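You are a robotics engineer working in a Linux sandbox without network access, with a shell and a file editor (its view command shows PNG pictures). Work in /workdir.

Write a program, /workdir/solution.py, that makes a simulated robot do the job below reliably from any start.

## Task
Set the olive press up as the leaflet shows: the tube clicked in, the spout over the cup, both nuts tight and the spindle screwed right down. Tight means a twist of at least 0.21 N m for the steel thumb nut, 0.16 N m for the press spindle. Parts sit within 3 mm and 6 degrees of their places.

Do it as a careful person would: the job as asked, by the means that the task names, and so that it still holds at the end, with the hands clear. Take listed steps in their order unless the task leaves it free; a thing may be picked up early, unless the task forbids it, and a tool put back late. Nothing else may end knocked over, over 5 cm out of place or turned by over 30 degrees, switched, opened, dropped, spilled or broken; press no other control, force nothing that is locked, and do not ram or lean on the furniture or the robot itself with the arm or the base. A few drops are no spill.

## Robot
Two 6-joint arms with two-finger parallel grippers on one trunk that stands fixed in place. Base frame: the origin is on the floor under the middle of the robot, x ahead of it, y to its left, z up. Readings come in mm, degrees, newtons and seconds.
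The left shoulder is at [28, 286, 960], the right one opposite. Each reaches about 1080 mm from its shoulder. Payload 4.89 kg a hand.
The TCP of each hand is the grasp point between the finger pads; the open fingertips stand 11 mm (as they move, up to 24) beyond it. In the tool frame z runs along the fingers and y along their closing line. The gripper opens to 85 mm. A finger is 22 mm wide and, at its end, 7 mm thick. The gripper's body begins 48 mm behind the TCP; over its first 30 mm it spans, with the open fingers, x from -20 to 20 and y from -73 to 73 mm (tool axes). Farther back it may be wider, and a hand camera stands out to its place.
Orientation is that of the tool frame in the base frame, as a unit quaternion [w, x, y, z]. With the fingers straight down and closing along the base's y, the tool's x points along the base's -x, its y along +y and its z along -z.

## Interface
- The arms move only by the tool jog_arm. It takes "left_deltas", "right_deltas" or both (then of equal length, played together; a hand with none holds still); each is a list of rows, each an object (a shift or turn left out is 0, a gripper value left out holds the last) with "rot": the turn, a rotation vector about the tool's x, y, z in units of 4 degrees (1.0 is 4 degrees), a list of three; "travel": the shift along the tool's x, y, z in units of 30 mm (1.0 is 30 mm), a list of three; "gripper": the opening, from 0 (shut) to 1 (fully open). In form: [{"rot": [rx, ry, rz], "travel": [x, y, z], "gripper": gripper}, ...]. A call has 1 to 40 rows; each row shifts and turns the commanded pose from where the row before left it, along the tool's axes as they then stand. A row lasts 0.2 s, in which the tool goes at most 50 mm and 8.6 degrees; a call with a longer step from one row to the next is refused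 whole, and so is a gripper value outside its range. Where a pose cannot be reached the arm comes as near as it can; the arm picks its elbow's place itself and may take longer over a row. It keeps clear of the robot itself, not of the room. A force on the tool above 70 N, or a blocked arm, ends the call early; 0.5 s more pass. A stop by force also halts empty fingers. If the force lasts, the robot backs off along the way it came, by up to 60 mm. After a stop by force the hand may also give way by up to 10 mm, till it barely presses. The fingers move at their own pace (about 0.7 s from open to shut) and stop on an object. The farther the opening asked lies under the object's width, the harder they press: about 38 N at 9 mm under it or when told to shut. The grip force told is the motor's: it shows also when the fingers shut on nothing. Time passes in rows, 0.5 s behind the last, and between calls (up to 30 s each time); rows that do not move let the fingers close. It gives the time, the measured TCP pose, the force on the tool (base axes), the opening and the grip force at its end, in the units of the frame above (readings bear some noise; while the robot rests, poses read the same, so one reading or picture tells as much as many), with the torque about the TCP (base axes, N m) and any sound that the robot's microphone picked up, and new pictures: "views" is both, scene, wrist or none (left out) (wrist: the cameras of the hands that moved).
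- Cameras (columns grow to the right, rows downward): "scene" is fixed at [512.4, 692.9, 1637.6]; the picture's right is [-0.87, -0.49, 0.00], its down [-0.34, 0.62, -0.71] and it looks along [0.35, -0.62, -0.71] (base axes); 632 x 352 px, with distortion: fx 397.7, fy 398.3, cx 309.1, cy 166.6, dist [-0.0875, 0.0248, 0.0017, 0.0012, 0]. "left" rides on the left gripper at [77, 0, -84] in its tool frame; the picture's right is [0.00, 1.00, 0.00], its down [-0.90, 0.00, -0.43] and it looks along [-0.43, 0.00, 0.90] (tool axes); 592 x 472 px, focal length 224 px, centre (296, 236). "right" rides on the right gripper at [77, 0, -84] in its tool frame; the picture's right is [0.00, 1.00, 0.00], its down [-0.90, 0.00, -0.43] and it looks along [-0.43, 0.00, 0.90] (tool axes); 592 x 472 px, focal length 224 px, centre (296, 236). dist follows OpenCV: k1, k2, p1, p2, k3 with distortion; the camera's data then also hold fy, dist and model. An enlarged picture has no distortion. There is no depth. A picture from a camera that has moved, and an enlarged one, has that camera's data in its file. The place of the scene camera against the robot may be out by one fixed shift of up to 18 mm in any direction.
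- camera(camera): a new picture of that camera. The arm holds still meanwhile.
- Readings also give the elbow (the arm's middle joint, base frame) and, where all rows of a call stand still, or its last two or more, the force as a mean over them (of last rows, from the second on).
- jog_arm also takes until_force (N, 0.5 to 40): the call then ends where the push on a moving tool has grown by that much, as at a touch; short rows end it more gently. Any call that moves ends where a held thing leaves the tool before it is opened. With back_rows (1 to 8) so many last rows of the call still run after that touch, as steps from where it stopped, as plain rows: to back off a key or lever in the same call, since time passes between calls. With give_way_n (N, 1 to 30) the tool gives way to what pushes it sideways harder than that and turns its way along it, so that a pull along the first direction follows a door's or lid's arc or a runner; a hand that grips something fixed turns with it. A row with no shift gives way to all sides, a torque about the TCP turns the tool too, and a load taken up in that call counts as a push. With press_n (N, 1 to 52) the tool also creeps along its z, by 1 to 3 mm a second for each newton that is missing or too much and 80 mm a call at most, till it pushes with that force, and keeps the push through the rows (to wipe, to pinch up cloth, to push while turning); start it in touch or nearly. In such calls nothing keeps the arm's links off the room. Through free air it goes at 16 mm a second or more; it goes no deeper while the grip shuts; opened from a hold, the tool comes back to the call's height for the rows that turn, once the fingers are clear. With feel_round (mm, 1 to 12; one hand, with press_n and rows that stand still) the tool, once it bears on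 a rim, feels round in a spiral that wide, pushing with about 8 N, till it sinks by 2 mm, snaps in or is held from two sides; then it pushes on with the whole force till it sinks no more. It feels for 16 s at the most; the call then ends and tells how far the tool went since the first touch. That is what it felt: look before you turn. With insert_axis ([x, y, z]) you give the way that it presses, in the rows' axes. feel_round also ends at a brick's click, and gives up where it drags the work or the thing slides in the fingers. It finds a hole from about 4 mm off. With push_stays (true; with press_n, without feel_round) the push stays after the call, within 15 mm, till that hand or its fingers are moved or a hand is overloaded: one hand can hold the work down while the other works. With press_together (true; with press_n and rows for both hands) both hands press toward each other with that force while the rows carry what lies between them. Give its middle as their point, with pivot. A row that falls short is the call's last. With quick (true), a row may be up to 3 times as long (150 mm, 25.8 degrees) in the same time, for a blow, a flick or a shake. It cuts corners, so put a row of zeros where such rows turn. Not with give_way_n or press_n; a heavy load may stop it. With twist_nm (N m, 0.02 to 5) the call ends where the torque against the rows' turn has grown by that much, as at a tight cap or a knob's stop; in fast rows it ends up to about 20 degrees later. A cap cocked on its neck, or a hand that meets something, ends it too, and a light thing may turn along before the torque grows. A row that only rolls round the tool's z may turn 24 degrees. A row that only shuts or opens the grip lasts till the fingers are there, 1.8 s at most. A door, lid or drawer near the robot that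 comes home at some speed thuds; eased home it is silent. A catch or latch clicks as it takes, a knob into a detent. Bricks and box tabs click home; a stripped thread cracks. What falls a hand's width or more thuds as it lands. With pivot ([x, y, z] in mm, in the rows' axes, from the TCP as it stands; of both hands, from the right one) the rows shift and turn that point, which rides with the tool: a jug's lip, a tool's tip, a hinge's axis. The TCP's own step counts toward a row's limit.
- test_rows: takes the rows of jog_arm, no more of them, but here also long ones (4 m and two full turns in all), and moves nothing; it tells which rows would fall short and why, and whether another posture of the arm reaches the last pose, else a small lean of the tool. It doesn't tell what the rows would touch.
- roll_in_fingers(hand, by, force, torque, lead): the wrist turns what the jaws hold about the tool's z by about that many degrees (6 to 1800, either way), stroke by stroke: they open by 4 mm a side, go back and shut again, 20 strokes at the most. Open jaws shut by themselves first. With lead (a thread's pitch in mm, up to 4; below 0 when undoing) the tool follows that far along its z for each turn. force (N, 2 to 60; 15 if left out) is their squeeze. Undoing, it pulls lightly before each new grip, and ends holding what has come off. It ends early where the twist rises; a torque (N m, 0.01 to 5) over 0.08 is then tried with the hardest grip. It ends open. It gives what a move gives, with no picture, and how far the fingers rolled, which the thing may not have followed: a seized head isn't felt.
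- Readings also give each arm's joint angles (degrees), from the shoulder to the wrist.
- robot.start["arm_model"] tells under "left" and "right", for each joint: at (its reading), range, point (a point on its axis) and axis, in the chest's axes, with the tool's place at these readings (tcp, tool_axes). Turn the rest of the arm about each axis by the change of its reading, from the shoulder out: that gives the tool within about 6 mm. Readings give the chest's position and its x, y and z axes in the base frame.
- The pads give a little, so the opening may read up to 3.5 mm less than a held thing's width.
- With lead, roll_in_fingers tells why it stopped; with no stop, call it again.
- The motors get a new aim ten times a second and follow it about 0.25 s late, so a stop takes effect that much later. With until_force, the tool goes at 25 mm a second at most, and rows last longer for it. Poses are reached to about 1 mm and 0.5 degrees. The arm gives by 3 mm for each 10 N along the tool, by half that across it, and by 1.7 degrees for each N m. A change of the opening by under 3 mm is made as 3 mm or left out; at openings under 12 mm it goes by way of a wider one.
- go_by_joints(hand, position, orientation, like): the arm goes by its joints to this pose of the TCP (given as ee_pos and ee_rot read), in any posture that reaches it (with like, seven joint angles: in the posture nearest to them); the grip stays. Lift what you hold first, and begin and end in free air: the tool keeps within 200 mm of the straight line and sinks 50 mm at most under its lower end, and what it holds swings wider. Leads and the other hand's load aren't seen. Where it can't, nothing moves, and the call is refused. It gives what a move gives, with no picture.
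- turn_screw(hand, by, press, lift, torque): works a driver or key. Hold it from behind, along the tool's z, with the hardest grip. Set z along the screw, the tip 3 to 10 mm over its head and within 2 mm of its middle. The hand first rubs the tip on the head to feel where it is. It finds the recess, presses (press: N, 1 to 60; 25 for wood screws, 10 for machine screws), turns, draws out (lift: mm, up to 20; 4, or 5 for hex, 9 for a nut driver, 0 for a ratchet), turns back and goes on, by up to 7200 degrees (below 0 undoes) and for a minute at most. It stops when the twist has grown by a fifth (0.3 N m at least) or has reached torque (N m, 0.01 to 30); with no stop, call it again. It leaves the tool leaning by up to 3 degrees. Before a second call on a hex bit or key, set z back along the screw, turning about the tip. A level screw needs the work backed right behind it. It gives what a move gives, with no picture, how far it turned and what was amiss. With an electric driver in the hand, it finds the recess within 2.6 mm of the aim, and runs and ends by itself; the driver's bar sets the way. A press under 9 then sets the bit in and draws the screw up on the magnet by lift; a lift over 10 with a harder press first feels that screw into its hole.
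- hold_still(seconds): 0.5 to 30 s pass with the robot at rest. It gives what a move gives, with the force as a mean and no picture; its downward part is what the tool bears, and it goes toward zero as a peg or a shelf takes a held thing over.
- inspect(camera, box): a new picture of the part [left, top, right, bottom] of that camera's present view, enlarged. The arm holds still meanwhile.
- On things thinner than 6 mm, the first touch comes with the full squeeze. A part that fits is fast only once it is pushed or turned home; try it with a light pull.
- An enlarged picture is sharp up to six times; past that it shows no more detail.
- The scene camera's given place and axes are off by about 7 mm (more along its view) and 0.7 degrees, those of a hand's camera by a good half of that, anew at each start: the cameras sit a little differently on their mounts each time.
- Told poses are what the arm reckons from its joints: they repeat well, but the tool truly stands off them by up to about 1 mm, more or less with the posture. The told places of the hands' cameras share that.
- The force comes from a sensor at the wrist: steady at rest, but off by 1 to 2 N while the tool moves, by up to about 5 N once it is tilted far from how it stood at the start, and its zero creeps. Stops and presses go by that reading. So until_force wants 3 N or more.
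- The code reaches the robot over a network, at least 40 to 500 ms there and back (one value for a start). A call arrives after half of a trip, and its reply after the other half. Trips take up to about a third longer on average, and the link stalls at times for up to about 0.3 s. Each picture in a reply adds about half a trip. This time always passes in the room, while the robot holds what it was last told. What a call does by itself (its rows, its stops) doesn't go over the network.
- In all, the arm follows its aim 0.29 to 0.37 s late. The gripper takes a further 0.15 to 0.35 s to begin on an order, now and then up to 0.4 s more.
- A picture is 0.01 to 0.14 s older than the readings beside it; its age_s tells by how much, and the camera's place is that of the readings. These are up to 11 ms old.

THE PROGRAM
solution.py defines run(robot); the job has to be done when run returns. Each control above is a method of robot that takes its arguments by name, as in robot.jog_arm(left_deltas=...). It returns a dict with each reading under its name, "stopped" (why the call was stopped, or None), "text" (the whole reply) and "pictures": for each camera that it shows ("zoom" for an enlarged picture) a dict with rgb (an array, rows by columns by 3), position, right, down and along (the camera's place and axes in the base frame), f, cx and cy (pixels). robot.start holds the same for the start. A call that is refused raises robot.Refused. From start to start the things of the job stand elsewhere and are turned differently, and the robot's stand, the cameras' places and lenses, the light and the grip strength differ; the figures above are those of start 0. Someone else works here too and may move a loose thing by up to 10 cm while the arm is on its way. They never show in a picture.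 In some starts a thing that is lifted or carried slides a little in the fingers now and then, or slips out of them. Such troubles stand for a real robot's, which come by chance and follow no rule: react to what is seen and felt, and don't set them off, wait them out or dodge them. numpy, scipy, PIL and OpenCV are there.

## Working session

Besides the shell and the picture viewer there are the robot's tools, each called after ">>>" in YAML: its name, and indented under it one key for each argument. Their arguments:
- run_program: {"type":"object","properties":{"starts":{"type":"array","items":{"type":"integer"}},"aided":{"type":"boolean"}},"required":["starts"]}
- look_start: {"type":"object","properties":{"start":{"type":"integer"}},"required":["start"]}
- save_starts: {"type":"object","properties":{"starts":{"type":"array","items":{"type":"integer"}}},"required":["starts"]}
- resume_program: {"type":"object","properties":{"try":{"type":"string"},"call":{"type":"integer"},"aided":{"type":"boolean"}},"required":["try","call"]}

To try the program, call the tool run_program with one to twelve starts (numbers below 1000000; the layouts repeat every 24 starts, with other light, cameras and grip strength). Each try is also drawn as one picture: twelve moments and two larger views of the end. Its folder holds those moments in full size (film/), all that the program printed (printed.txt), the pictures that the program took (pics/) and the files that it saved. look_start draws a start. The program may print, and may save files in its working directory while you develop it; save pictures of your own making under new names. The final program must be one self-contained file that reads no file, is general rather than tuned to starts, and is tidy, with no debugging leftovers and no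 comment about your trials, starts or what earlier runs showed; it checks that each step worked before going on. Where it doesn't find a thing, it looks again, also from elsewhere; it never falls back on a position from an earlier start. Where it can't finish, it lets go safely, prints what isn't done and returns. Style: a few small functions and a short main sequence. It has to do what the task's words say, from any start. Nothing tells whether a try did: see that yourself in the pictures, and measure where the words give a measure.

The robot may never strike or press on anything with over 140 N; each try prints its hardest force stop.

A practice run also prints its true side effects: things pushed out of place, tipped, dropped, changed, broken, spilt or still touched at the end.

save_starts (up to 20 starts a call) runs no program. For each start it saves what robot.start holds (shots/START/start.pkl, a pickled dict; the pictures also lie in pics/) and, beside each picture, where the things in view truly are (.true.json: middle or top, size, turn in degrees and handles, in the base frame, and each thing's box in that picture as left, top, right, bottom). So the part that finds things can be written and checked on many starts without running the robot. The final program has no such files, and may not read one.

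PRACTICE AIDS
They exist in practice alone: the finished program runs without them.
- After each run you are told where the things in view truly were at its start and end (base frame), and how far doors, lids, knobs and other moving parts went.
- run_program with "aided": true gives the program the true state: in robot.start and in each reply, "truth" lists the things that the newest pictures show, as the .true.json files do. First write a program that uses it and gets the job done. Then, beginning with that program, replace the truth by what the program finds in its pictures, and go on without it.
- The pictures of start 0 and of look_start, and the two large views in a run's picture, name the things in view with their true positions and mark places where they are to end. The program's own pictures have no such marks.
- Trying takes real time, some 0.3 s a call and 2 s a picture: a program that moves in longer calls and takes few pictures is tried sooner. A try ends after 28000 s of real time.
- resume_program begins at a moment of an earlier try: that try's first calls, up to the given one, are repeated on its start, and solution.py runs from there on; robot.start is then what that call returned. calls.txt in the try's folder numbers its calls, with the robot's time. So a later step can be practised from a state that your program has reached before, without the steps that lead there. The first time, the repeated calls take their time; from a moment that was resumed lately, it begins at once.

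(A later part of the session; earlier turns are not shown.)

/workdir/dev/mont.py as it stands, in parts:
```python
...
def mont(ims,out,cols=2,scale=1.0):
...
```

```bash
cd /workdir; for s in 0 1 2; do echo "=== $s"; grep -E 'DROP|\] stray |TROUBLE|FAILED|PUT|\] plan |touch|sits' runs/031_start$s/log.txt | awk '{k=$3" "$4; c[k]++; if ($3=="DROP"){delete c}; if (c[k]<=4) print}' | cut -c1-170 | sed 's/  */ /g' | grep -v -e 'plan_move' -e 'on purpose'; done
```

```text
=== 0
[58 175s] DROP cup 23 30 [757.2 -11.6 912.8]
[82 242s] stray cup 2 [732.16 129.66 763. ] -> [731.43 128.08 759.14] [-0.23 -0.14 0.96] 0.47 [(737, 126, 765, 167, 84)]
[91 257s] stray cup 24 [727. 108. 760.] -> [741.09 106.81 744.15] [-0.94 0.04 -0.33] 0.48 [(737, 126, 765, 167, 84)]
[100 279s] stray cup 24 [742. 138. 748.] -> [736.08 125.47 765.27] [0.11 0.99 0.12] 0.68 [(737, 126, 765, 167, 84)]
[134 346s] sits cup [ 0.41 -0.35 -0.23 0.01 -0.23 -0. ] 0.87 [(754, -50, 777, 18, 0)]
[134 346s] PUT cup
[152 389s] DROP pan 19 34 [ 831. 146.5 1017.2]
[177 457s] stray pan 6 [855.12 374.65 752. ] -> [857.47 376.38 751.42] [-0.02 -0.01 1. ] 0.47 [(868, 97, 996, -94, 1)]
[186 484s] stray pan 24 [859. 378. 748.] -> [866.22 388.45 750.9 ] [-0. 0. 1.] 0.51 [(868, 97, 996, -94, 1)]
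[195 509s] stray pan 24 [880. 426. 748.] -> [865.63 388.19 751.71] [0. 0.01 1. ] 0.52 [(868, 97, 996, -94, 1)]
[204 534s] stray pan 24 [832. 420. 748.] -> [860.13 385.78 751.73] [-0.01 0.02 1. ] 0.44 [(868, 97, 996, -94, 1)]
[227 601s] touch [ 0.43 -0.55 -16.1 0. -0.01 0.02] [-1.2 -0.4 5.6]
[228 602s] touch [ 0.36 -0.2 -16.1 -0.09 -0.07 0.02] [0. 0.4 0.3]
[228 602s] TROUBLE the fingers met something at the pan [(853, 375, 752, 108, 180)]
[298 805s] touch [ -0.2 -0.27 -15.9 -0.1 -0.07 -0.12] [-0.7 -0.8 1.7]
[299 806s] touch [ -0.16 -0.18 -15.9 -0.1 -0.07 -0.12] [0. 0. 2.2]
[299 806s] TROUBLE the fingers met something at the pan [(853, 375, 752, 108, 180)]
[372 1010s] TROUBLE the fingers met something at the pan [(853, 375, 752, 108, 180)]
[447 1217s] TROUBLE the fingers met something at the pan [(853, 375, 752, 108, 180)]
[817 2204s] FAILED Traceback (most recent call last):
 try: arm = put(arms, loose, part, *a); log('PUT', part.name); return arm
[862 2308s] stray block 2 [ 710.45 -279.1 750.5 ] -> [ 709.66 -278.96 750.34] [-0. 0.01 1. ] 0.63 [(708, -277, 758, -121, 0)]
[873 2332s] DROP block 22 32 [ 856. -91.8 1034. ]
[897 2390s] stray block 24 [832. -24. 832.] -> [827.53 -21.45 846.94] [0.03 0.03 1. ] 0.43 [(708, -277, 758, -121, 0)]
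[906 2410s] stray block 24 [856. -48. 814.] -> [834.7 -29.03 825.87] [ 0.06 -0.05 -1. ] 0.33 [(708, -277, 758, -121, 0)]
[916 2434s] stray block 24 [820. -66. 844.] -> [802.53 -72.12 856.55] [-0.62 -0.78 -0.08] 0.41 [(708, -277, 758, -121, 0)]
[926 2458s] stray block 24 [838. 12. 814.] -> [848.13 8.83 819.81] [-0.61 -0.79 -0.08] 0.32 [(708, -277, 758, -121, 0)]
[950 2549s] TROUBLE the block was not found [(708, -277, 758, -121, 0)]
[1024 2771s] TROUBLE the block was not found [(708, -277, 758, -121, 0)]
[1098 2984s] TROUBLE the block was not found [(708, -277, 758, -121, 0)]
[1169 3197s] TROUBLE the block was not found [(708, -277, 758, -121, 0)]
[1456 4063s] FAILED Traceback (most recent call last):
 try: arm = put(arms, loose, part, *a); log('PUT', part.name); return arm
[1464 4081s] plan beam left plan_shift 88.67 [ 5. 83. 14. 113. 111. 69.] [-14. 39. 111. 176. 96. 31.]
[1515 4185s] DROP beam 25 42 [ 862.4 181. 1000.5]
[1539 4246s] stray beam 2 [839.21 187.12 752. ] -> [832.13 184.17 766.95] [ 0.32 -0.13 -0.94] 0.41 [(1030, 297, 752, 66, 0)]
[1548 4263s] stray beam 24 [829. 180. 754.] -> [832.26 183.09 767.9 ] [-0.96 0.27 -0.02] 0.66 [(1030, 297, 752, 66, 0)]
[1548 4263s] TROUBLE there is no way to take the beam [(1030, 297, 752, 66, 0)]
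[1568 4322s] stray beam 24 [832. 180. 748.] -> [822.4 187.29 763.44] [ 0.81 -0.19 0.55] 0.51 [(1030, 297, 752, 66, 0)]
[1577 4342s] stray beam 24 [850. 240. 748.] -> [858.31 245.2 738.75] [-0.66 0.14 -0.74] 0.36 [(1030, 297, 752, 66, 0)]
[1621 4481s] TROUBLE the beam was not found [(1030, 297, 752, 66, 0)]
[1641 4544s] TROUBLE there is no way to take the beam [(1030, 297, 752, 66, 0)]
[1714 4760s] TROUBLE the beam was not found [(1030, 297, 752, 66, 0)]
[1743 4835s] TROUBLE there is no way to take the beam [(1030, 297, 752, 66, 0)]
[1816 5060s] TROUBLE the beam was not found [(1030, 297, 752, 66, 0)]
[1897 5294s] TROUBLE the beam was not found [(1030, 297, 752, 66, 0)]
[1971 5513s] FAILED Traceback (most recent call last):
 try: arm = put(arms, loose, part, *a); log('PUT', part.name); return arm
=== 1
[57 177s] DROP cup 15 31 [822.6 187.1 852.2]
[84 257s] stray cup 24 [886. 150. 766.] -> [886.44 163.97 764.92] [-0.9 0.4 -0.17] 0.65 [(883, 166, 765, 69, 84)]
[84 257s] plan cup left plan_shift 107.04 [ 4. 59. 86. 194. 77. -15.] [-22. 58. 63. 88. 50. 46.]
[130 383s] stray cup 24 [790. 402. 748.] -> [800.47 398.24 762.98] [-0.05 0.01 -1. ] 0.65 [(800, 399, 763, -178, 180)]
[130 383s] plan cup left plan_shift 102.45 [ -2. 52. 103. 201. 109. 15.] [ 5. 56. 73. 124. 136. -82.]
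[173 504s] stray cup 2 [776.45 395.46 763. ] -> [791.59 400.57 758.47] [-0.22 -0.1 0.97] 0.55 [(794, 399, 764, -23, 85)]
[182 519s] stray cup 24 [796. 390. 760.] -> [794.74 399.27 764.76] [-0.06 0.99 0.11] 0.72 [(794, 399, 764, -23, 85)]
[212 583s] sits cup [ 0.5 0.52 0.19 0.02 -0.24 -0. ] 0.87 [(753, -49, 777, 157, 0)]
[212 583s] PUT cup
[228 630s] DROP pan 25 34 [ 786.9 30.4 1033.4]
[252 702s] stray pan 6 [643.37 66.67 752. ] -> [640.64 72.08 757.63] [-0.12 0. 0.99] 0.96 [(635, 74, 757, -108, 7)]
[252 702s] TROUBLE there is no way to take the pan [(635, 74, 757, -108, 7)]
[272 768s] stray pan 6 [644.33 65.48 752. ] -> [640.75 72.19 757.45] [-0.13 -0. 0.99] 0.96 [(635, 74, 757, -108, 7)]
[272 768s] TROUBLE there is no way to take the pan [(635, 74, 757, -108, 7)]
[292 832s] stray pan 6 [643.07 69.62 752. ] -> [640.67 72.16 757.51] [-0.13 -0. 0.99] 0.97 [(635, 74, 757, -108, 7)]
[321 886s] sits pan [-0.82 0.42 0.34 -0.02 -0.06 0.28] 0.91 [(856, -49, 822, -90, 0)]
[321 886s] PUT pan
[337 929s] DROP block 27 30 [865.5 -49.8 962.5]
[364 1004s] stray block 24 [871. -54. 832.] -> [871.37 -50.47 821.59] [ 0.3 0.07 -0.95] 0.56 [(871, -50, 832, 176, 0)]
[373 1026s] stray block 24 [898. -78. 814.] -> [897.19 -75.28 825.19] [ 0.12 -0.2 0.97] 0.47 [(871, -50, 832, 176, 0)]
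[383 1050s] stray block 24 [856. -24. 850.] -> [850.61 -18.56 860.76] [-0.03 0.03 -1. ] 0.47 [(871, -50, 832, 176, 0)]
[392 1074s] stray block 24 [892. -24. 814.] -> [890.11 -22.81 824.63] [-0.01 0.33 0.94] 0.49 [(871, -50, 832, 176, 0)]
[416 1177s] TROUBLE the block was not found [(871, -50, 832, 176, 0)]
[489 1422s] TROUBLE the block was not found [(871, -50, 832, 176, 0)]
[562 1666s] TROUBLE the block was not found [(871, -50, 832, 176, 0)]
[635 1883s] TROUBLE the block was not found [(871, -50, 832, 176, 0)]
[944 2808s] sits block [ 1.83 -0.68 -7.4 0.93 -13.53 2.26] 0.62 [(871, -50, 832, 176, 0)]
[977 2858s] sits block [ 0.81 0.53 0.46 -0.03 -0.19 0. ] 0.43 [(871, -50, 832, 165, 0)]
[977 2858s] PUT block
[993 2891s] DROP beam 28 37 [ 877.3 26.9 1059.5]
[1017 2945s] stray beam 2 [680.05 83.8 752. ] -> [679.75 83.71 752.05] [ 0. -0. 1.] 0.72 [(679, 84, 752, 68, 0)]
[1055 3012s] sits beam [-0.53 0.14 0.19 -0.22 0.28 -0.46] 0.79 [(870, -50, 916, -90, 0)]
[1055 3012s] PUT beam
[1075 3053s] DROP nut 21 24 [ 864.3 -157.6 1034.4]
[1100 3109s] stray nut 2 [ 922.87 -452.9 748. ] -> [ 920.43 -449.41 757.49] [-0.11 -0.92 0.37] 0.3360768 [(755, -359, 748, -71, 0), (870, -155, 944, 173, 0)]
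[1109 3129s] stray nut 24 [ 874. -150. 946.] -> [ 869.91 -155.37 943.17] [-0.06 -0.05 1. ] 0.89 [(755, -359, 748, -71, 0), (870, -155, 944, 173, 0)]
[1109 3129s] sits nut [ 0.59 0.52 -0.3 2.84 -3.53 -0.57] 0.89 [(870, -155, 944, 173, 0)]
[1137 3172s] sits nut [-0.17 -0.34 0.45 -0.08 -0.05 0. ] 0.92 [(870, -155, 944, 174, 0)]
[1137 3172s] PUT nut
[1158 3214s] DROP nut 17 35 [ 804.9 -273.2 1016.8]
[1183 3269s] stray nut 2 [ 811.83 -274.34 748. ] -> [ 812.24 -274.53 747.9 ] [-0.04 -0.02 1. ] 0.90 [(813, -274, 748, -67, 0), (870, -155, 944, 174, 0)]
[1216 3323s] sits nut [-0.03 -0.09 0.13 -0.02 -0.04 0. ] 0.93 [(870, -155, 944, 174, 0), (870, 55, 944, -43, 0)]
[1216 3323s] PUT nut
[1234 3362s] DROP spindle 20 41 [ 871. -331.6 977.1]
[1259 3418s] stray spindle 4 [ 774.59 -338.37 757.42] -> [ 775.03 -337.86 756.79] [0.51 0.82 0.28] 0.78 [(776, -336, 757, -5, 74)]
[1259 3418s] plan spindle right plan_shift 105.90 [ 7. 57. 106. 220. 116. 34.] [ -3. 36. 105. 156. 89. 87.]
[1307 3519s] stray spindle 4 [ 712.9 -321.37 757.42] -> [ 713. -320.79 756.49] [ 0.96 -0.01 0.29] 0.73 [(714, -320, 757, 64, 74)]
[1339 3573s] sits spindle [ 0.65 -0.26 0.09 0.01 -0.07 -3.84] 0.77 [(871, -50, 943, 26, 0)]
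[1339 3573s] PUT spindle
=== 2
[54 166s] DROP cup 7 27 [848.6 370. 871.3]
[78 235s] stray cup 2 [849.39 365.34 763. ] -> [849.63 366.31 762.92] [-0. 0. 1.] 0.90 [(849, 367, 763, -124, 0)]
[103 277s] sits cup [ 0.46 0.03 0.15 -0.04 0.07 -0. ] 0.88 [(754, 50, 777, -132, 0)]
[103 277s] PUT cup
[120 315s] DROP pan 23 37 [ 813.5 141.7 1058.9]
[145 394s] stray pan 24 [787. 0. 784.] -> [782.88 -22.44 794.73] [-0.37 -0.26 0.89] 0.44 [(767, -14, 793, 93, 153)]
[154 421s] stray pan 24 [763. -30. 766.] -> [773.44 -7.97 795.07] [-0.37 -0.27 0.89] 0.45 [(767, -14, 793, 93, 153)]
[163 448s] stray pan 24 [808. -36. 754.] -> [782.34 -22.04 793.92] [-0.37 -0.27 0.89] 0.48 [(767, -14, 793, 93, 153)]
[172 474s] stray pan 24 [787. -24. 826.] -> [789.95 -16.72 798.98] [-0.37 -0.27 0.89] 0.46 [(767, -14, 793, 93, 153)]
[195 575s] TROUBLE the pan was not found [(767, -14, 793, 93, 153)]
[266 829s] TROUBLE the pan was not found [(767, -14, 793, 93, 153)]
[337 1084s] TROUBLE the pan was not found [(767, -14, 793, 93, 153)]
[408 1339s] TROUBLE the pan was not found [(767, -14, 793, 93, 153)]
[763 2502s] FAILED Traceback (most recent call last):
 try: arm = put(arms, loose, part, *a); log('PUT', part.name); return arm
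[784 2552s] DROP block 6 33 [ 649.9 -136.9 936.6]
[809 2614s] stray block 2 [ 670.49 -145.12 750.5 ] -> [ 670.46 -144.63 750.71] [ 0.01 -0. 1. ] 0.74 [(671, -146, 758, -16, 0)]
[842 2669s] sits block [-3.6 -2.82 4.55 -0.12 0.31 -0. ] 0.39 [(866, 50, 844, -18, 17)]
[842 2669s] TROUBLE the block does not sit right [(866, 50, 844, -18, 17)]
[862 2724s] stray block 24 [868. 48. 826.] -> [864.97 50.85 838.06] [0.19 0.16 0.97] 0.60 [(866, 50, 844, -18, 17)]
[871 2745s] stray block 24 [874. 12. 814.] -> [864.51 3.99 843.16] [ 0.94 0.33 -0.03] 0.41 [(866, 50, 844, -18, 17)]
[881 2770s] stray block 24 [889. 72. 814.] -> [886.52 73.96 821.77] [-0.29 -0.32 -0.9 ] 0.34 [(866, 50, 844, -18, 17)]
[914 2877s] TROUBLE the block was not found [(866, 50, 844, -18, 17)]
[987 3091s] TROUBLE the block was not found [(866, 50, 844, -18, 17)]
[1060 3306s] TROUBLE the block was not found [(866, 50, 844, -18, 17)]
[1090 3395s] sits block [-6.15 -2.63 -4.47 -9.22 10.78 3.44] 0.66 [(866, 50, 844, -18, 17)]
[1120 3444s] sits block [-3.84 -3.33 2.11 -0.33 0.06 -0. ] 0.34 [(866, 51, 842, -33, 15)]
[1139 3498s] sits block [-7.79 -0.21 -3.7 -7.52 10.93 -1.66] 0.61 [(866, 51, 842, -33, 15)]
[1367 4102s] FAILED Traceback (most recent call last):
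 try: arm = put(arms, loose, part, *a); log('PUT', part.name); return arm
[1375 4117s] plan beam left plan_shift 94.92 [-10. 72. 32. 112. 89. 81.] [-11. 46. 85. 135. 83. 34.]
[1423 4204s] DROP beam 11 31 [848.3 305.4 941.8]
[1447 4260s] stray beam 2 [846.47 295.77 752. ] -> [846.78 295.84 752.18] [ 0. -0. 1.] 0.64 [(847, 296, 752, 7, 0)]
[1485 4323s] sits beam [-0.37 -0.66 -0.02 -0.01 0.32 0.13] 0.81 [(869, 49, 916, -90, 0)]
[1485 4323s] PUT beam
[1504 4363s] DROP nut 14 21 [ 859. -109.8 982. ]
[1531 4426s] stray nut 2 [1083.78 -274.52 748. ] -> [1082.52 -272.8 745.09] [0.74 0.05 0.67] 0.57 [(646, -257, 748, 146, 0), (851, -112, 757, -155, 131)]
[1541 4451s] stray nut 24 [733. 516. 766.] -> [722.47 515.97 762.9 ] [0.98 0.18 0.02] 0.62 [(646, -257, 748, 146, 0), (851, -112, 757, -155, 131)]
[1546 4470s] TROUBLE the fingers missed the nut [(646, -257, 748, 146, 0), (851, -112, 757, -155, 131)]
[1570 4530s] stray nut 2 [ 855.08 -108.4 748. ] -> [ 854.08 -110.75 752.06] [-0.26 -0.12 0.96] 0.75 [(646, -257, 748, 146, 0), (851, -112, 757, -155, 131)]
[1570 4530s] TROUBLE there is no way to take the nut [(646, -257, 748, 146, 0), (851, -112, 757, -155, 131)]
[1591 4582s] stray nut 2 [1083.57 -274.54 748. ] -> [1079.37 -275.38 746.84] [ 0.58 -0. 0.82] 0.53 [(646, -257, 748, 146, 0), (851, -112, 757, -155, 131)]
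[1606 4621s] touch [-0.58 0.2 -4.2 -0.17 0.09 0.07] [ 1.6 -0.6 1.3]
[1607 4622s] touch [-0.86 0.05 -4.17 -0.17 0.09 0.07] [ 1.1 -1.7 2. ]
[1607 4622s] TROUBLE the fingers met something at the nut [(646, -257, 748, 146, 0), (851, -112, 757, -155, 131)]
[1648 4728s] touch [ 0.93 -0.09 -3.28 -0.05 0.12 -0.06] [ 0.9 -1.3 0.6]
[1650 4730s] TROUBLE the fingers missed the nut [(646, -257, 748, 146, 0), (851, -112, 757, -155, 131)]
[1692 4836s] TROUBLE the fingers missed the nut [(646, -257, 748, 146, 0), (851, -112, 757, -155, 131)]
[1776 5048s] TROUBLE there is no way to take the nut [(646, -257, 748, 146, 0), (851, -112, 757, -155, 131)]
[1816 5155s] TROUBLE there is no way to take the nut [(646, -257, 748, 146, 0), (851, -112, 757, -155, 131)]
[1873 5303s] FAILED Traceback (most recent call last):
 try: arm = put(arms, loose, part, *a); log('PUT', part.name); return arm
[1895 5356s] DROP nut 29 34 [855.9 66.7 990.4]
[1922 5419s] stray nut 2 [1084.97 -274.6 748. ] -> [1080.07 -275.12 746.2 ] [ 0.57 -0. 0.82] 0.51 [(851, -112, 757, -155, 131), (867, 74, 936, 167, 0)]
[1932 5442s] stray nut 24 [865. 72. 946.] -> [866.12 73.68 936.13] [0. 0. 1.] 0.90 [(851, -112, 757, -155, 131), (867, 74, 936, 167, 0)]
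[1965 5495s] sits nut [ 0.11 0.04 0.18 0.25 -0.09 -0. ] 0.93 [(870, 155, 944, 165, 0)]
[1965 5495s] PUT nut
[1985 5542s] DROP spindle 30 34 [ 845.3 43.8 1091. ]
[2009 5594s] stray spindle 4 [749.88 256.04 757.42] -> [751.17 255.53 755.88] [ 0.2 -0.94 0.28] 0.71 [(751, 255, 757, -168, 74)]
[2046 5657s] sits spindle [-0.45 0.28 -0.18 -0.07 0.07 -1.16] 0.76 [(869, 50, 943, -92, 0)]
[2046 5657s] PUT spindle
```

```bash
cd /workdir && for s in 8 10 13; do echo "=== $s"; grep -E 'DROP|\] stray |TROUBLE|FAILED|PUT|touch|sits' runs/031_start$s/log.txt | awk '{k=$3" "$4; c[k]++; if ($3=="DROP"){delete c}; if (c[k]<=3) print}' | cut -c1-170 | sed 's/  */ /g' | grep -v -e 'plan_move' -e 'on purpose' -e 'try: arm'; done; echo; sed -n '/DROP beam/,$p' runs/031_start8/log.txt | cut -c1-200 | sed -n '1,16p'; grep -A2 'left the tool' runs/031_start{0,13}/log.txt | grep ' at '
```

```text
=== 8
[57 168s] DROP cup 5 27 [917. 301.7 838. ]
[83 238s] stray cup 2 [918.35 305.95 763. ] -> [918.1 305.11 763.55] [-0.01 -0.01 1. ] 0.85 [(919, 306, 763, -34, 0)]
[115 289s] sits cup [ 0.38 -0.08 0.41 0.07 -0.28 -0. ] 0.86 [(803, -50, 777, -49, 0)]
[115 289s] PUT cup
[135 330s] DROP pan 5 35 [763.8 122.3 909.8]
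[160 393s] stray pan 6 [794.99 176.37 752. ] -> [795.63 176.14 752.55] [ 0.01 -0. 1. ] 0.92 [(799, 172, 752, 28, 0)]
[190 449s] sits pan [-0.08 -0.23 0.32 -0.03 0.02 0.03] 0.91 [(906, -49, 822, -90, 0)]
[190 449s] PUT pan
[210 495s] DROP block 29 31 [910.7 -49.4 947.2]
[237 561s] stray block 24 [922. -48. 832.] -> [918.35 -48.24 831.96] [-0.18 -0.06 0.98] 0.46 [(921, -48, 832, -157, 0)]
[247 582s] stray block 24 [898. -36. 850.] -> [919.57 -49.71 832.98] [-0.21 0.01 0.98] 0.46 [(921, -48, 832, -157, 0)]
[257 610s] stray block 24 [928. -90. 814.] -> [936.5 -86.61 821.35] [ 0.73 -0.68 0. ] 0.45 [(921, -48, 832, -157, 0)]
[289 721s] TROUBLE the block was not found [(921, -48, 832, -157, 0)]
[363 945s] TROUBLE the block was not found [(921, -48, 832, -157, 0)]
[437 1172s] TROUBLE the block was not found [(921, -48, 832, -157, 0)]
[879 2424s] FAILED Traceback (most recent call last):
[900 2466s] DROP beam 14 24 [ 937.1 29.9 1012.1]
[927 2524s] stray beam 2 [1038.22 96.35 752. ] -> [1039.33 96.12 752.37] [-0.01 -0.01 1. ] 0.72 [(1040, 97, 754, -63, 179)]
[936 2540s] TROUBLE the left arm did not get through (stopped in row 11 (left hand): the force on the tool passed its limit at 112 N (the readings are from after the stop
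[989 2633s] stray beam 2 [1037.77 97.43 752. ] -> [1039.06 97.31 752.49] [-0.01 -0.01 1. ] 0.69 [(1040, 98, 752, -62, 180)]
[998 2650s] TROUBLE the left arm did not get through (stopped in row 11 (left hand): the force on the tool passed its limit at 83 N (the readings are from after the stop)
[1049 2741s] stray beam 2 [1037.75 97.31 752. ] -> [1038.78 97.55 752.41] [-0.01 -0.01 1. ] 0.68 [(1039, 98, 752, -63, 180)]
[1059 2759s] TROUBLE the left arm did not get through (stopped in row 11 (left hand): the force on the tool passed its limit at 205 N (the readings are from after the sto
[1233 3076s] TROUBLE out of reach of the left arm [(1041, 99, 796, -62, 180)]
[1295 3182s] TROUBLE out of reach of the left arm [(1042, 99, 796, -62, 180)]
[1441 3434s] FAILED Traceback (most recent call last):
=== 10
[55 162s] DROP cup 26 29 [752.9 -99.6 872.9]
[81 232s] stray cup 24 [ 745. -108. 790.] -> [751.92 -99.65 777.06] [-0.02 -0. 1. ] 0.73 [(752, -99, 777, 121, 0)]
[81 232s] sits cup [-1.07 0.25 0.06 -0.02 -0.92 2.81] 0.73 [(752, -99, 777, 121, 0)]
[81 232s] PUT cup
[99 284s] DROP pan 34 35 [828.8 -39.5 894.4]
[126 364s] stray pan 24 [ 859. -102. 826.] -> [859.49 -99.95 821.89] [-0. 0. 1.] 0.96 [(854, -100, 822, -88, 0)]
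[126 364s] sits pan [-2.24 -0.38 -0.08 -0.09 -0.14 1.75] 0.96 [(854, -100, 822, -88, 0)]
[126 364s] PUT pan
[150 419s] DROP block 15 33 [ 773.3 -249.9 1004.8]
[177 482s] stray block 2 [ 768.73 -305.51 750.5 ] -> [ 769.18 -305.28 750.51] [ 0.01 -0. 1. ] 0.70 [(769, -305, 758, 55, 0)]
[211 536s] sits block [ 0.99 0.53 -0.74 -0.18 -0.31 0. ] 0.38 [(872, -99, 832, 53, 0)]
[211 536s] PUT block
[231 580s] DROP beam 24 27 [ 868.4 -91.1 1032.2]
[255 639s] stray beam 2 [655.51 -90.48 752. ] -> [656.83 -90.45 751.89] [-0. -0. 1.] 0.68 [(868, -101, 1019, 90, 0)]
[295 699s] sits beam [-0.15 0.84 0.07 0.08 0.49 -0. ] 0.79 [(870, -99, 916, 90, 180)]
[295 699s] PUT beam
[312 731s] DROP nut 6 20 [ 831.2 -333.4 883.1]
[339 791s] stray nut 2 [ 811.65 -375.72 748. ] -> [ 811.07 -375.46 748.45] [0.32 0.03 0.95] 0.66 [(665, -491, 748, -102, 0), (813, -375, 748, -54, 180)]
[411 888s] sits nut [ 0.58 -4.34 -1.23 0.01 0.12 0. ] 0.52 [(865, -206, 945, -38, 144)]
[411 888s] TROUBLE the nut does not sit right [(665, -491, 748, -102, 0), (865, -206, 945, -38, 144)]
[431 935s] stray nut 24 [ 868. -210. 946.] -> [ 864.97 -206.37 945.09] [ 0.59 0.15 -0.8 ] 0.97 [(665, -491, 748, -102, 0), (865, -206, 945, -38, 144)]
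[431 935s] sits nut [-10.07 -2.68 15.97 -40.94 136.83 -1.78] 0.97 [(865, -206, 945, -38, 144)]
[474 1041s] stray nut 2 [ 729.52 -398.97 748. ] -> [ 731.1 -399.73 758.91] [ 0.3 0.06 -0.95] 0.63 [(665, -491, 748, -102, 0), (730, -400, 754, -90, 90)]
[541 1177s] sits nut [-0.04 -0.38 0.1 -0.05 -0. 0. ] 0.93 [(870, -205, 944, -107, 0)]
[541 1177s] PUT nut
[561 1218s] DROP nut 24 42 [ 866.8 -234.1 1004.6]
[588 1278s] stray nut 2 [ 874.93 -264.44 748. ] -> [ 874.37 -265.09 747.92] [ 0. -0. 1.] 0.92 [(870, -205, 944, -106, 0), (874, -265, 748, -71, 0)]
[636 1384s] stray nut 2 [ 799.96 -400.43 748. ] -> [ 800.23 -399.53 747.66] [-0.01 -0.02 1. ] 0.86 [(800, -400, 748, -111, 0), (870, -205, 944, -106, 0)]
[666 1436s] sits nut [-0.13 -0.19 0.18 0.05 0.01 0. ] 0.92 [(870, -205, 944, -106, 0), (870, 5, 944, -52, 0)]
[666 1436s] PUT nut
[686 1477s] DROP spindle 31 35 [ 870.3 -100.1 1087.9]
[711 1534s] stray spindle 4 [ 896.34 -535.93 757.42] -> [ 892.49 -529.93 761.15] [0.01 0.95 0.31] 0.30 [(870, -100, 915, -90, 0)]
[720 1555s] stray spindle 24 [ 877. -108. 940.] -> [870.09 -99.98 913.68] [0.02 0.01 1. ] 0.56 [(870, -100, 915, -90, 0)]
[730 1579s] stray spindle 24 [877. -72. 928.] -> [ 873.28 -101.77 909.76] [-0.09 0.04 1. ] 0.49 [(870, -100, 915, -90, 0)]
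[775 1698s] TROUBLE the spindle was not found [(870, -100, 915, -90, 0)]
[852 1897s] TROUBLE the spindle was not found [(870, -100, 915, -90, 0)]
[903 2024s] sits spindle [ -0.55 -0.03 -29.48 0. 1.26 -1.09] 0.61 [(870, -100, 915, -90, 0)]
[938 2081s] sits spindle [ 8.62 4.5 5.35 -0.02 0.12 29.97] 0.29 [(870, -99, 915, -29, 0)]
[938 2081s] TROUBLE the spindle does not sit right [(870, -99, 915, -29, 0)]
[1129 2530s] sits spindle [ -0.49 0.5 -29.89 0.03 0.86 0.33] 0.64 [(870, -99, 915, -29, 0)]
[1356 3003s] FAILED Traceback (most recent call last):
=== 13
[58 170s] DROP cup 15 24 [785.1 60.1 861.1]
[85 243s] stray cup 24 [781. 48. 778.] -> [785.5 59.09 776.9 ] [-0. 0. 1.] 0.78 [(785, 60, 777, 78, 0)]
[114 292s] sits cup [ 0.85 -0.1 -0.09 -0.09 -0.13 0. ] 0.90 [(754, -50, 777, 115, 0)]
[114 292s] PUT cup
[131 335s] DROP pan 32 34 [820.1 -5.7 910.9]
[157 410s] stray pan 24 [865. -18. 832.] -> [855.23 -29.46 830.2 ] [ 0.03 -0.1 0.99] 0.91 [(850, -27, 830, -105, 6)]
[157 410s] sits pan [ -7.96 20.36 7.71 5.24 2.66 -15.06] 0.91 [(850, -27, 830, -105, 6)]
[186 462s] sits pan [-1.54 -0.74 -0.25 0.01 -0.07 0.46] 0.91 [(855, -50, 822, -90, 0)]
[186 462s] PUT pan
[205 503s] DROP block 26 30 [867.4 -51.6 979.3]
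[234 572s] stray block 24 [877. -54. 832.] -> [871.97 -53.83 832.27] [-0.17 0.07 0.98] 0.56 [(872, -52, 832, -138, 0)]
[243 596s] stray block 24 [889. -84. 814.] -> [854.08 -89.97 833.74] [-0.75 -0.63 0.2 ] 0.38 [(872, -52, 832, -138, 0)]
[252 618s] stray block 24 [856. -84. 832.] -> [851.44 -82.45 856.78] [-0.03 -0.03 -1. ] 0.46 [(872, -52, 832, -138, 0)]
[286 725s] TROUBLE the block was not found [(872, -52, 832, -138, 0)]
[359 942s] TROUBLE the block was not found [(872, -52, 832, -138, 0)]
[432 1159s] TROUBLE the block was not found [(872, -52, 832, -138, 0)]
[868 2395s] FAILED Traceback (most recent call last):
[889 2434s] DROP beam 4 28 [944.5 212.4 855.1]
[913 2485s] stray beam 2 [934.83 203.08 752. ] -> [932.45 202.07 759.34] [0.01 0.06 1. ] 0.57 [(932, 204, 759, -67, 3)]
[922 2500s] stray beam 24 [928. 198. 772.] -> [932.65 201.98 759.35] [0. 0.06 1. ] 0.59 [(932, 204, 759, -67, 3)]
[931 2521s] stray beam 24 [919. 252. 748.] -> [912.35 244.04 754.48] [0.13 0.11 0.98] 0.38 [(932, 204, 759, -67, 3)]
[996 2643s] sits beam [-0.84 -0.15 0.14 -0.07 0.43 -0.3 ] 0.74 [(870, -50, 916, -90, 0)]
[996 2643s] PUT beam
[1016 2683s] DROP nut 23 30 [ 870.4 -288.6 964.9]
[1041 2737s] stray nut 2 [ 887.7 -281.74 748. ] -> [ 887.09 -283.1 751.41] [-0.41 -0.11 0.9 ] 0.5357754 [(718, -381, 748, -159, 0), (871, -289, 779, -15, 27)]
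[1051 2756s] stray nut 24 [580. 594. 772.] -> [570.59 597.87 788.03] [0.94 0.21 0.26] 0.0872857 [(718, -381, 748, -159, 0), (871, -289, 779, -15, 27)]
[1061 2776s] stray nut 24 [580. 630. 760.] -> [585.15 629.37 762.45] [-0.1 0.38 -0.92] 0.025179029 [(718, -381, 748, -159, 0), (871, -289, 779, -15, 27)]
[1094 2856s] TROUBLE the right arm did not get through (stopped in row 16 (right hand): the held thing left the tool; the commanded pose is now the measured one) [(831, -
[1171 3018s] TROUBLE there is no way to take the nut [(729, -321, 755, -135, 90), (871, -289, 779, -15, 27)]
[1251 3164s] sits nut [-0.12 -0.08 0.22 -0.07 0.07 -0. ] 0.93 [(870, -155, 944, -57, 0)]
[1251 3164s] PUT nut
[1267 3198s] TROUBLE there is no way to take the nut [(870, -155, 944, -57, 0), (871, -289, 779, -15, 27)]
[1271 3206s] TROUBLE there is no way to take the nut [(870, -155, 944, -57, 0), (871, -289, 779, -15, 27)]
[1334 3377s] FAILED Traceback (most recent call last):
[1353 3430s] DROP spindle 40 42 [ 867. -50.8 1052. ]
[1378 3493s] stray spindle 24 [871. -54. 946.] -> [871.73 -53.09 943.57] [0.01 0.01 1. ] 0.66 [(870, -51, 943, 77, 0)]
[1378 3493s] sits spindle [ -0.64 -1.86 0.57 -0.65 0.52 -12.79] 0.66 [(870, -51, 943, 77, 0)]
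[1378 3493s] PUT spindle

[900 2466s] DROP beam 14 24 [ 937.1   29.9 1012.1]
[903 2472s] TROUBLE dropped on purpose [(1040, 97, 754, -63, 179)]
[905 2475s] STATE stray905
[913 2486s] round right nut [ 806. -387.] 1.00; nut [ 691. -385.] 0.89; mat [ 913. -335.] 0.76; mat [ 913. -387.] 0.75; mat [ 919. -439.] 0.54; mat [ 910. -283.] 0.53; spindle [ 715. -481.] 0.49; disc
[917 2503s] round left beam [1038.   96.] 0.76; tube [785. 434.] 0.39;
[927 2524s] stray beam 2 [1038.22   96.35  752.  ] -> [1039.33   96.12  752.37] [-0.01 -0.01  1.  ] 0.72 [(1040, 97, 754, -63, 179)]
[927 2524s] plan beam left plan_move 54.88 [  0.  82.  27. 134.  52. -54.] [  8.  69.  24. 101.  46. -78.]
[934 2536s] grip beam 40.00 [ 0.7  1.7 -0.7]
[936 2540s]    TEXT stopped in row 11 (left hand): the force on the tool passed its limit at 112 N (the readings are from after the stop); the commanded pose is now the measured one
[936 2540s]    at [969.4  52.  920.2] [5.7, 6.3, 4.5] 40.00
[936 2540s] TROUBLE the left arm did not get through (stopped in row 11 (left hand): the force on the tool passed its limit at 112 N (the readings are from after the stop); the commanded pose is now t
[937 2542s] aim off [ 5.85  3.79  9.73 -1.31  0.53 -0.77]
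[945 2554s]    down 39 [ 0.   0.3 39. ] [-0.3 -0.2  0. ]
[946 2555s]    down 36 [ 0.  -0.1 36.1] [-0.3  0.1  0. ]
[947 2556s]    down 33 [-0.1  0.2 32.8] [-0.2  0.1  0.6]
[948 2558s]    down 30 [-0.1 -0.2 30. ] [-0.1 -0.2  0.4]
runs/031_start0/log.txt-[838 2248s]    at [ 700.1 -278.2  826.2] [0.8, -0.4, -1.5] 34.30
runs/031_start13/log.txt-[1094 2856s]    at [ 859.4 -187.4 1004.5] [-0.2, 0.6, 0.4] 18.50
```

```bash
cd /workdir && python3 - <<'E'
import cv2,numpy as np,glob
fs=['031_start1/f0364_ex*','031_start1/f0084_ex*','031_start0/f0186_ex*','031_start8/f0927_ex*','031_start13/f0922_ex*','031_start10/f0720_ex*']
ims=[]
for f in fs:
    im=cv2.imread(glob.glob('runs/'+f+'.jpg')[0]); ims.append(cv2.resize(im,(990,int(im.shape[0]*990/im.shape[1])),interpolation=cv2.INTER_AREA))
import sys; sys.path.insert(0,'dev'); from mont import mont
mont(ims,'/tmp/m.png',2)
E
```

```text
(no output)
```

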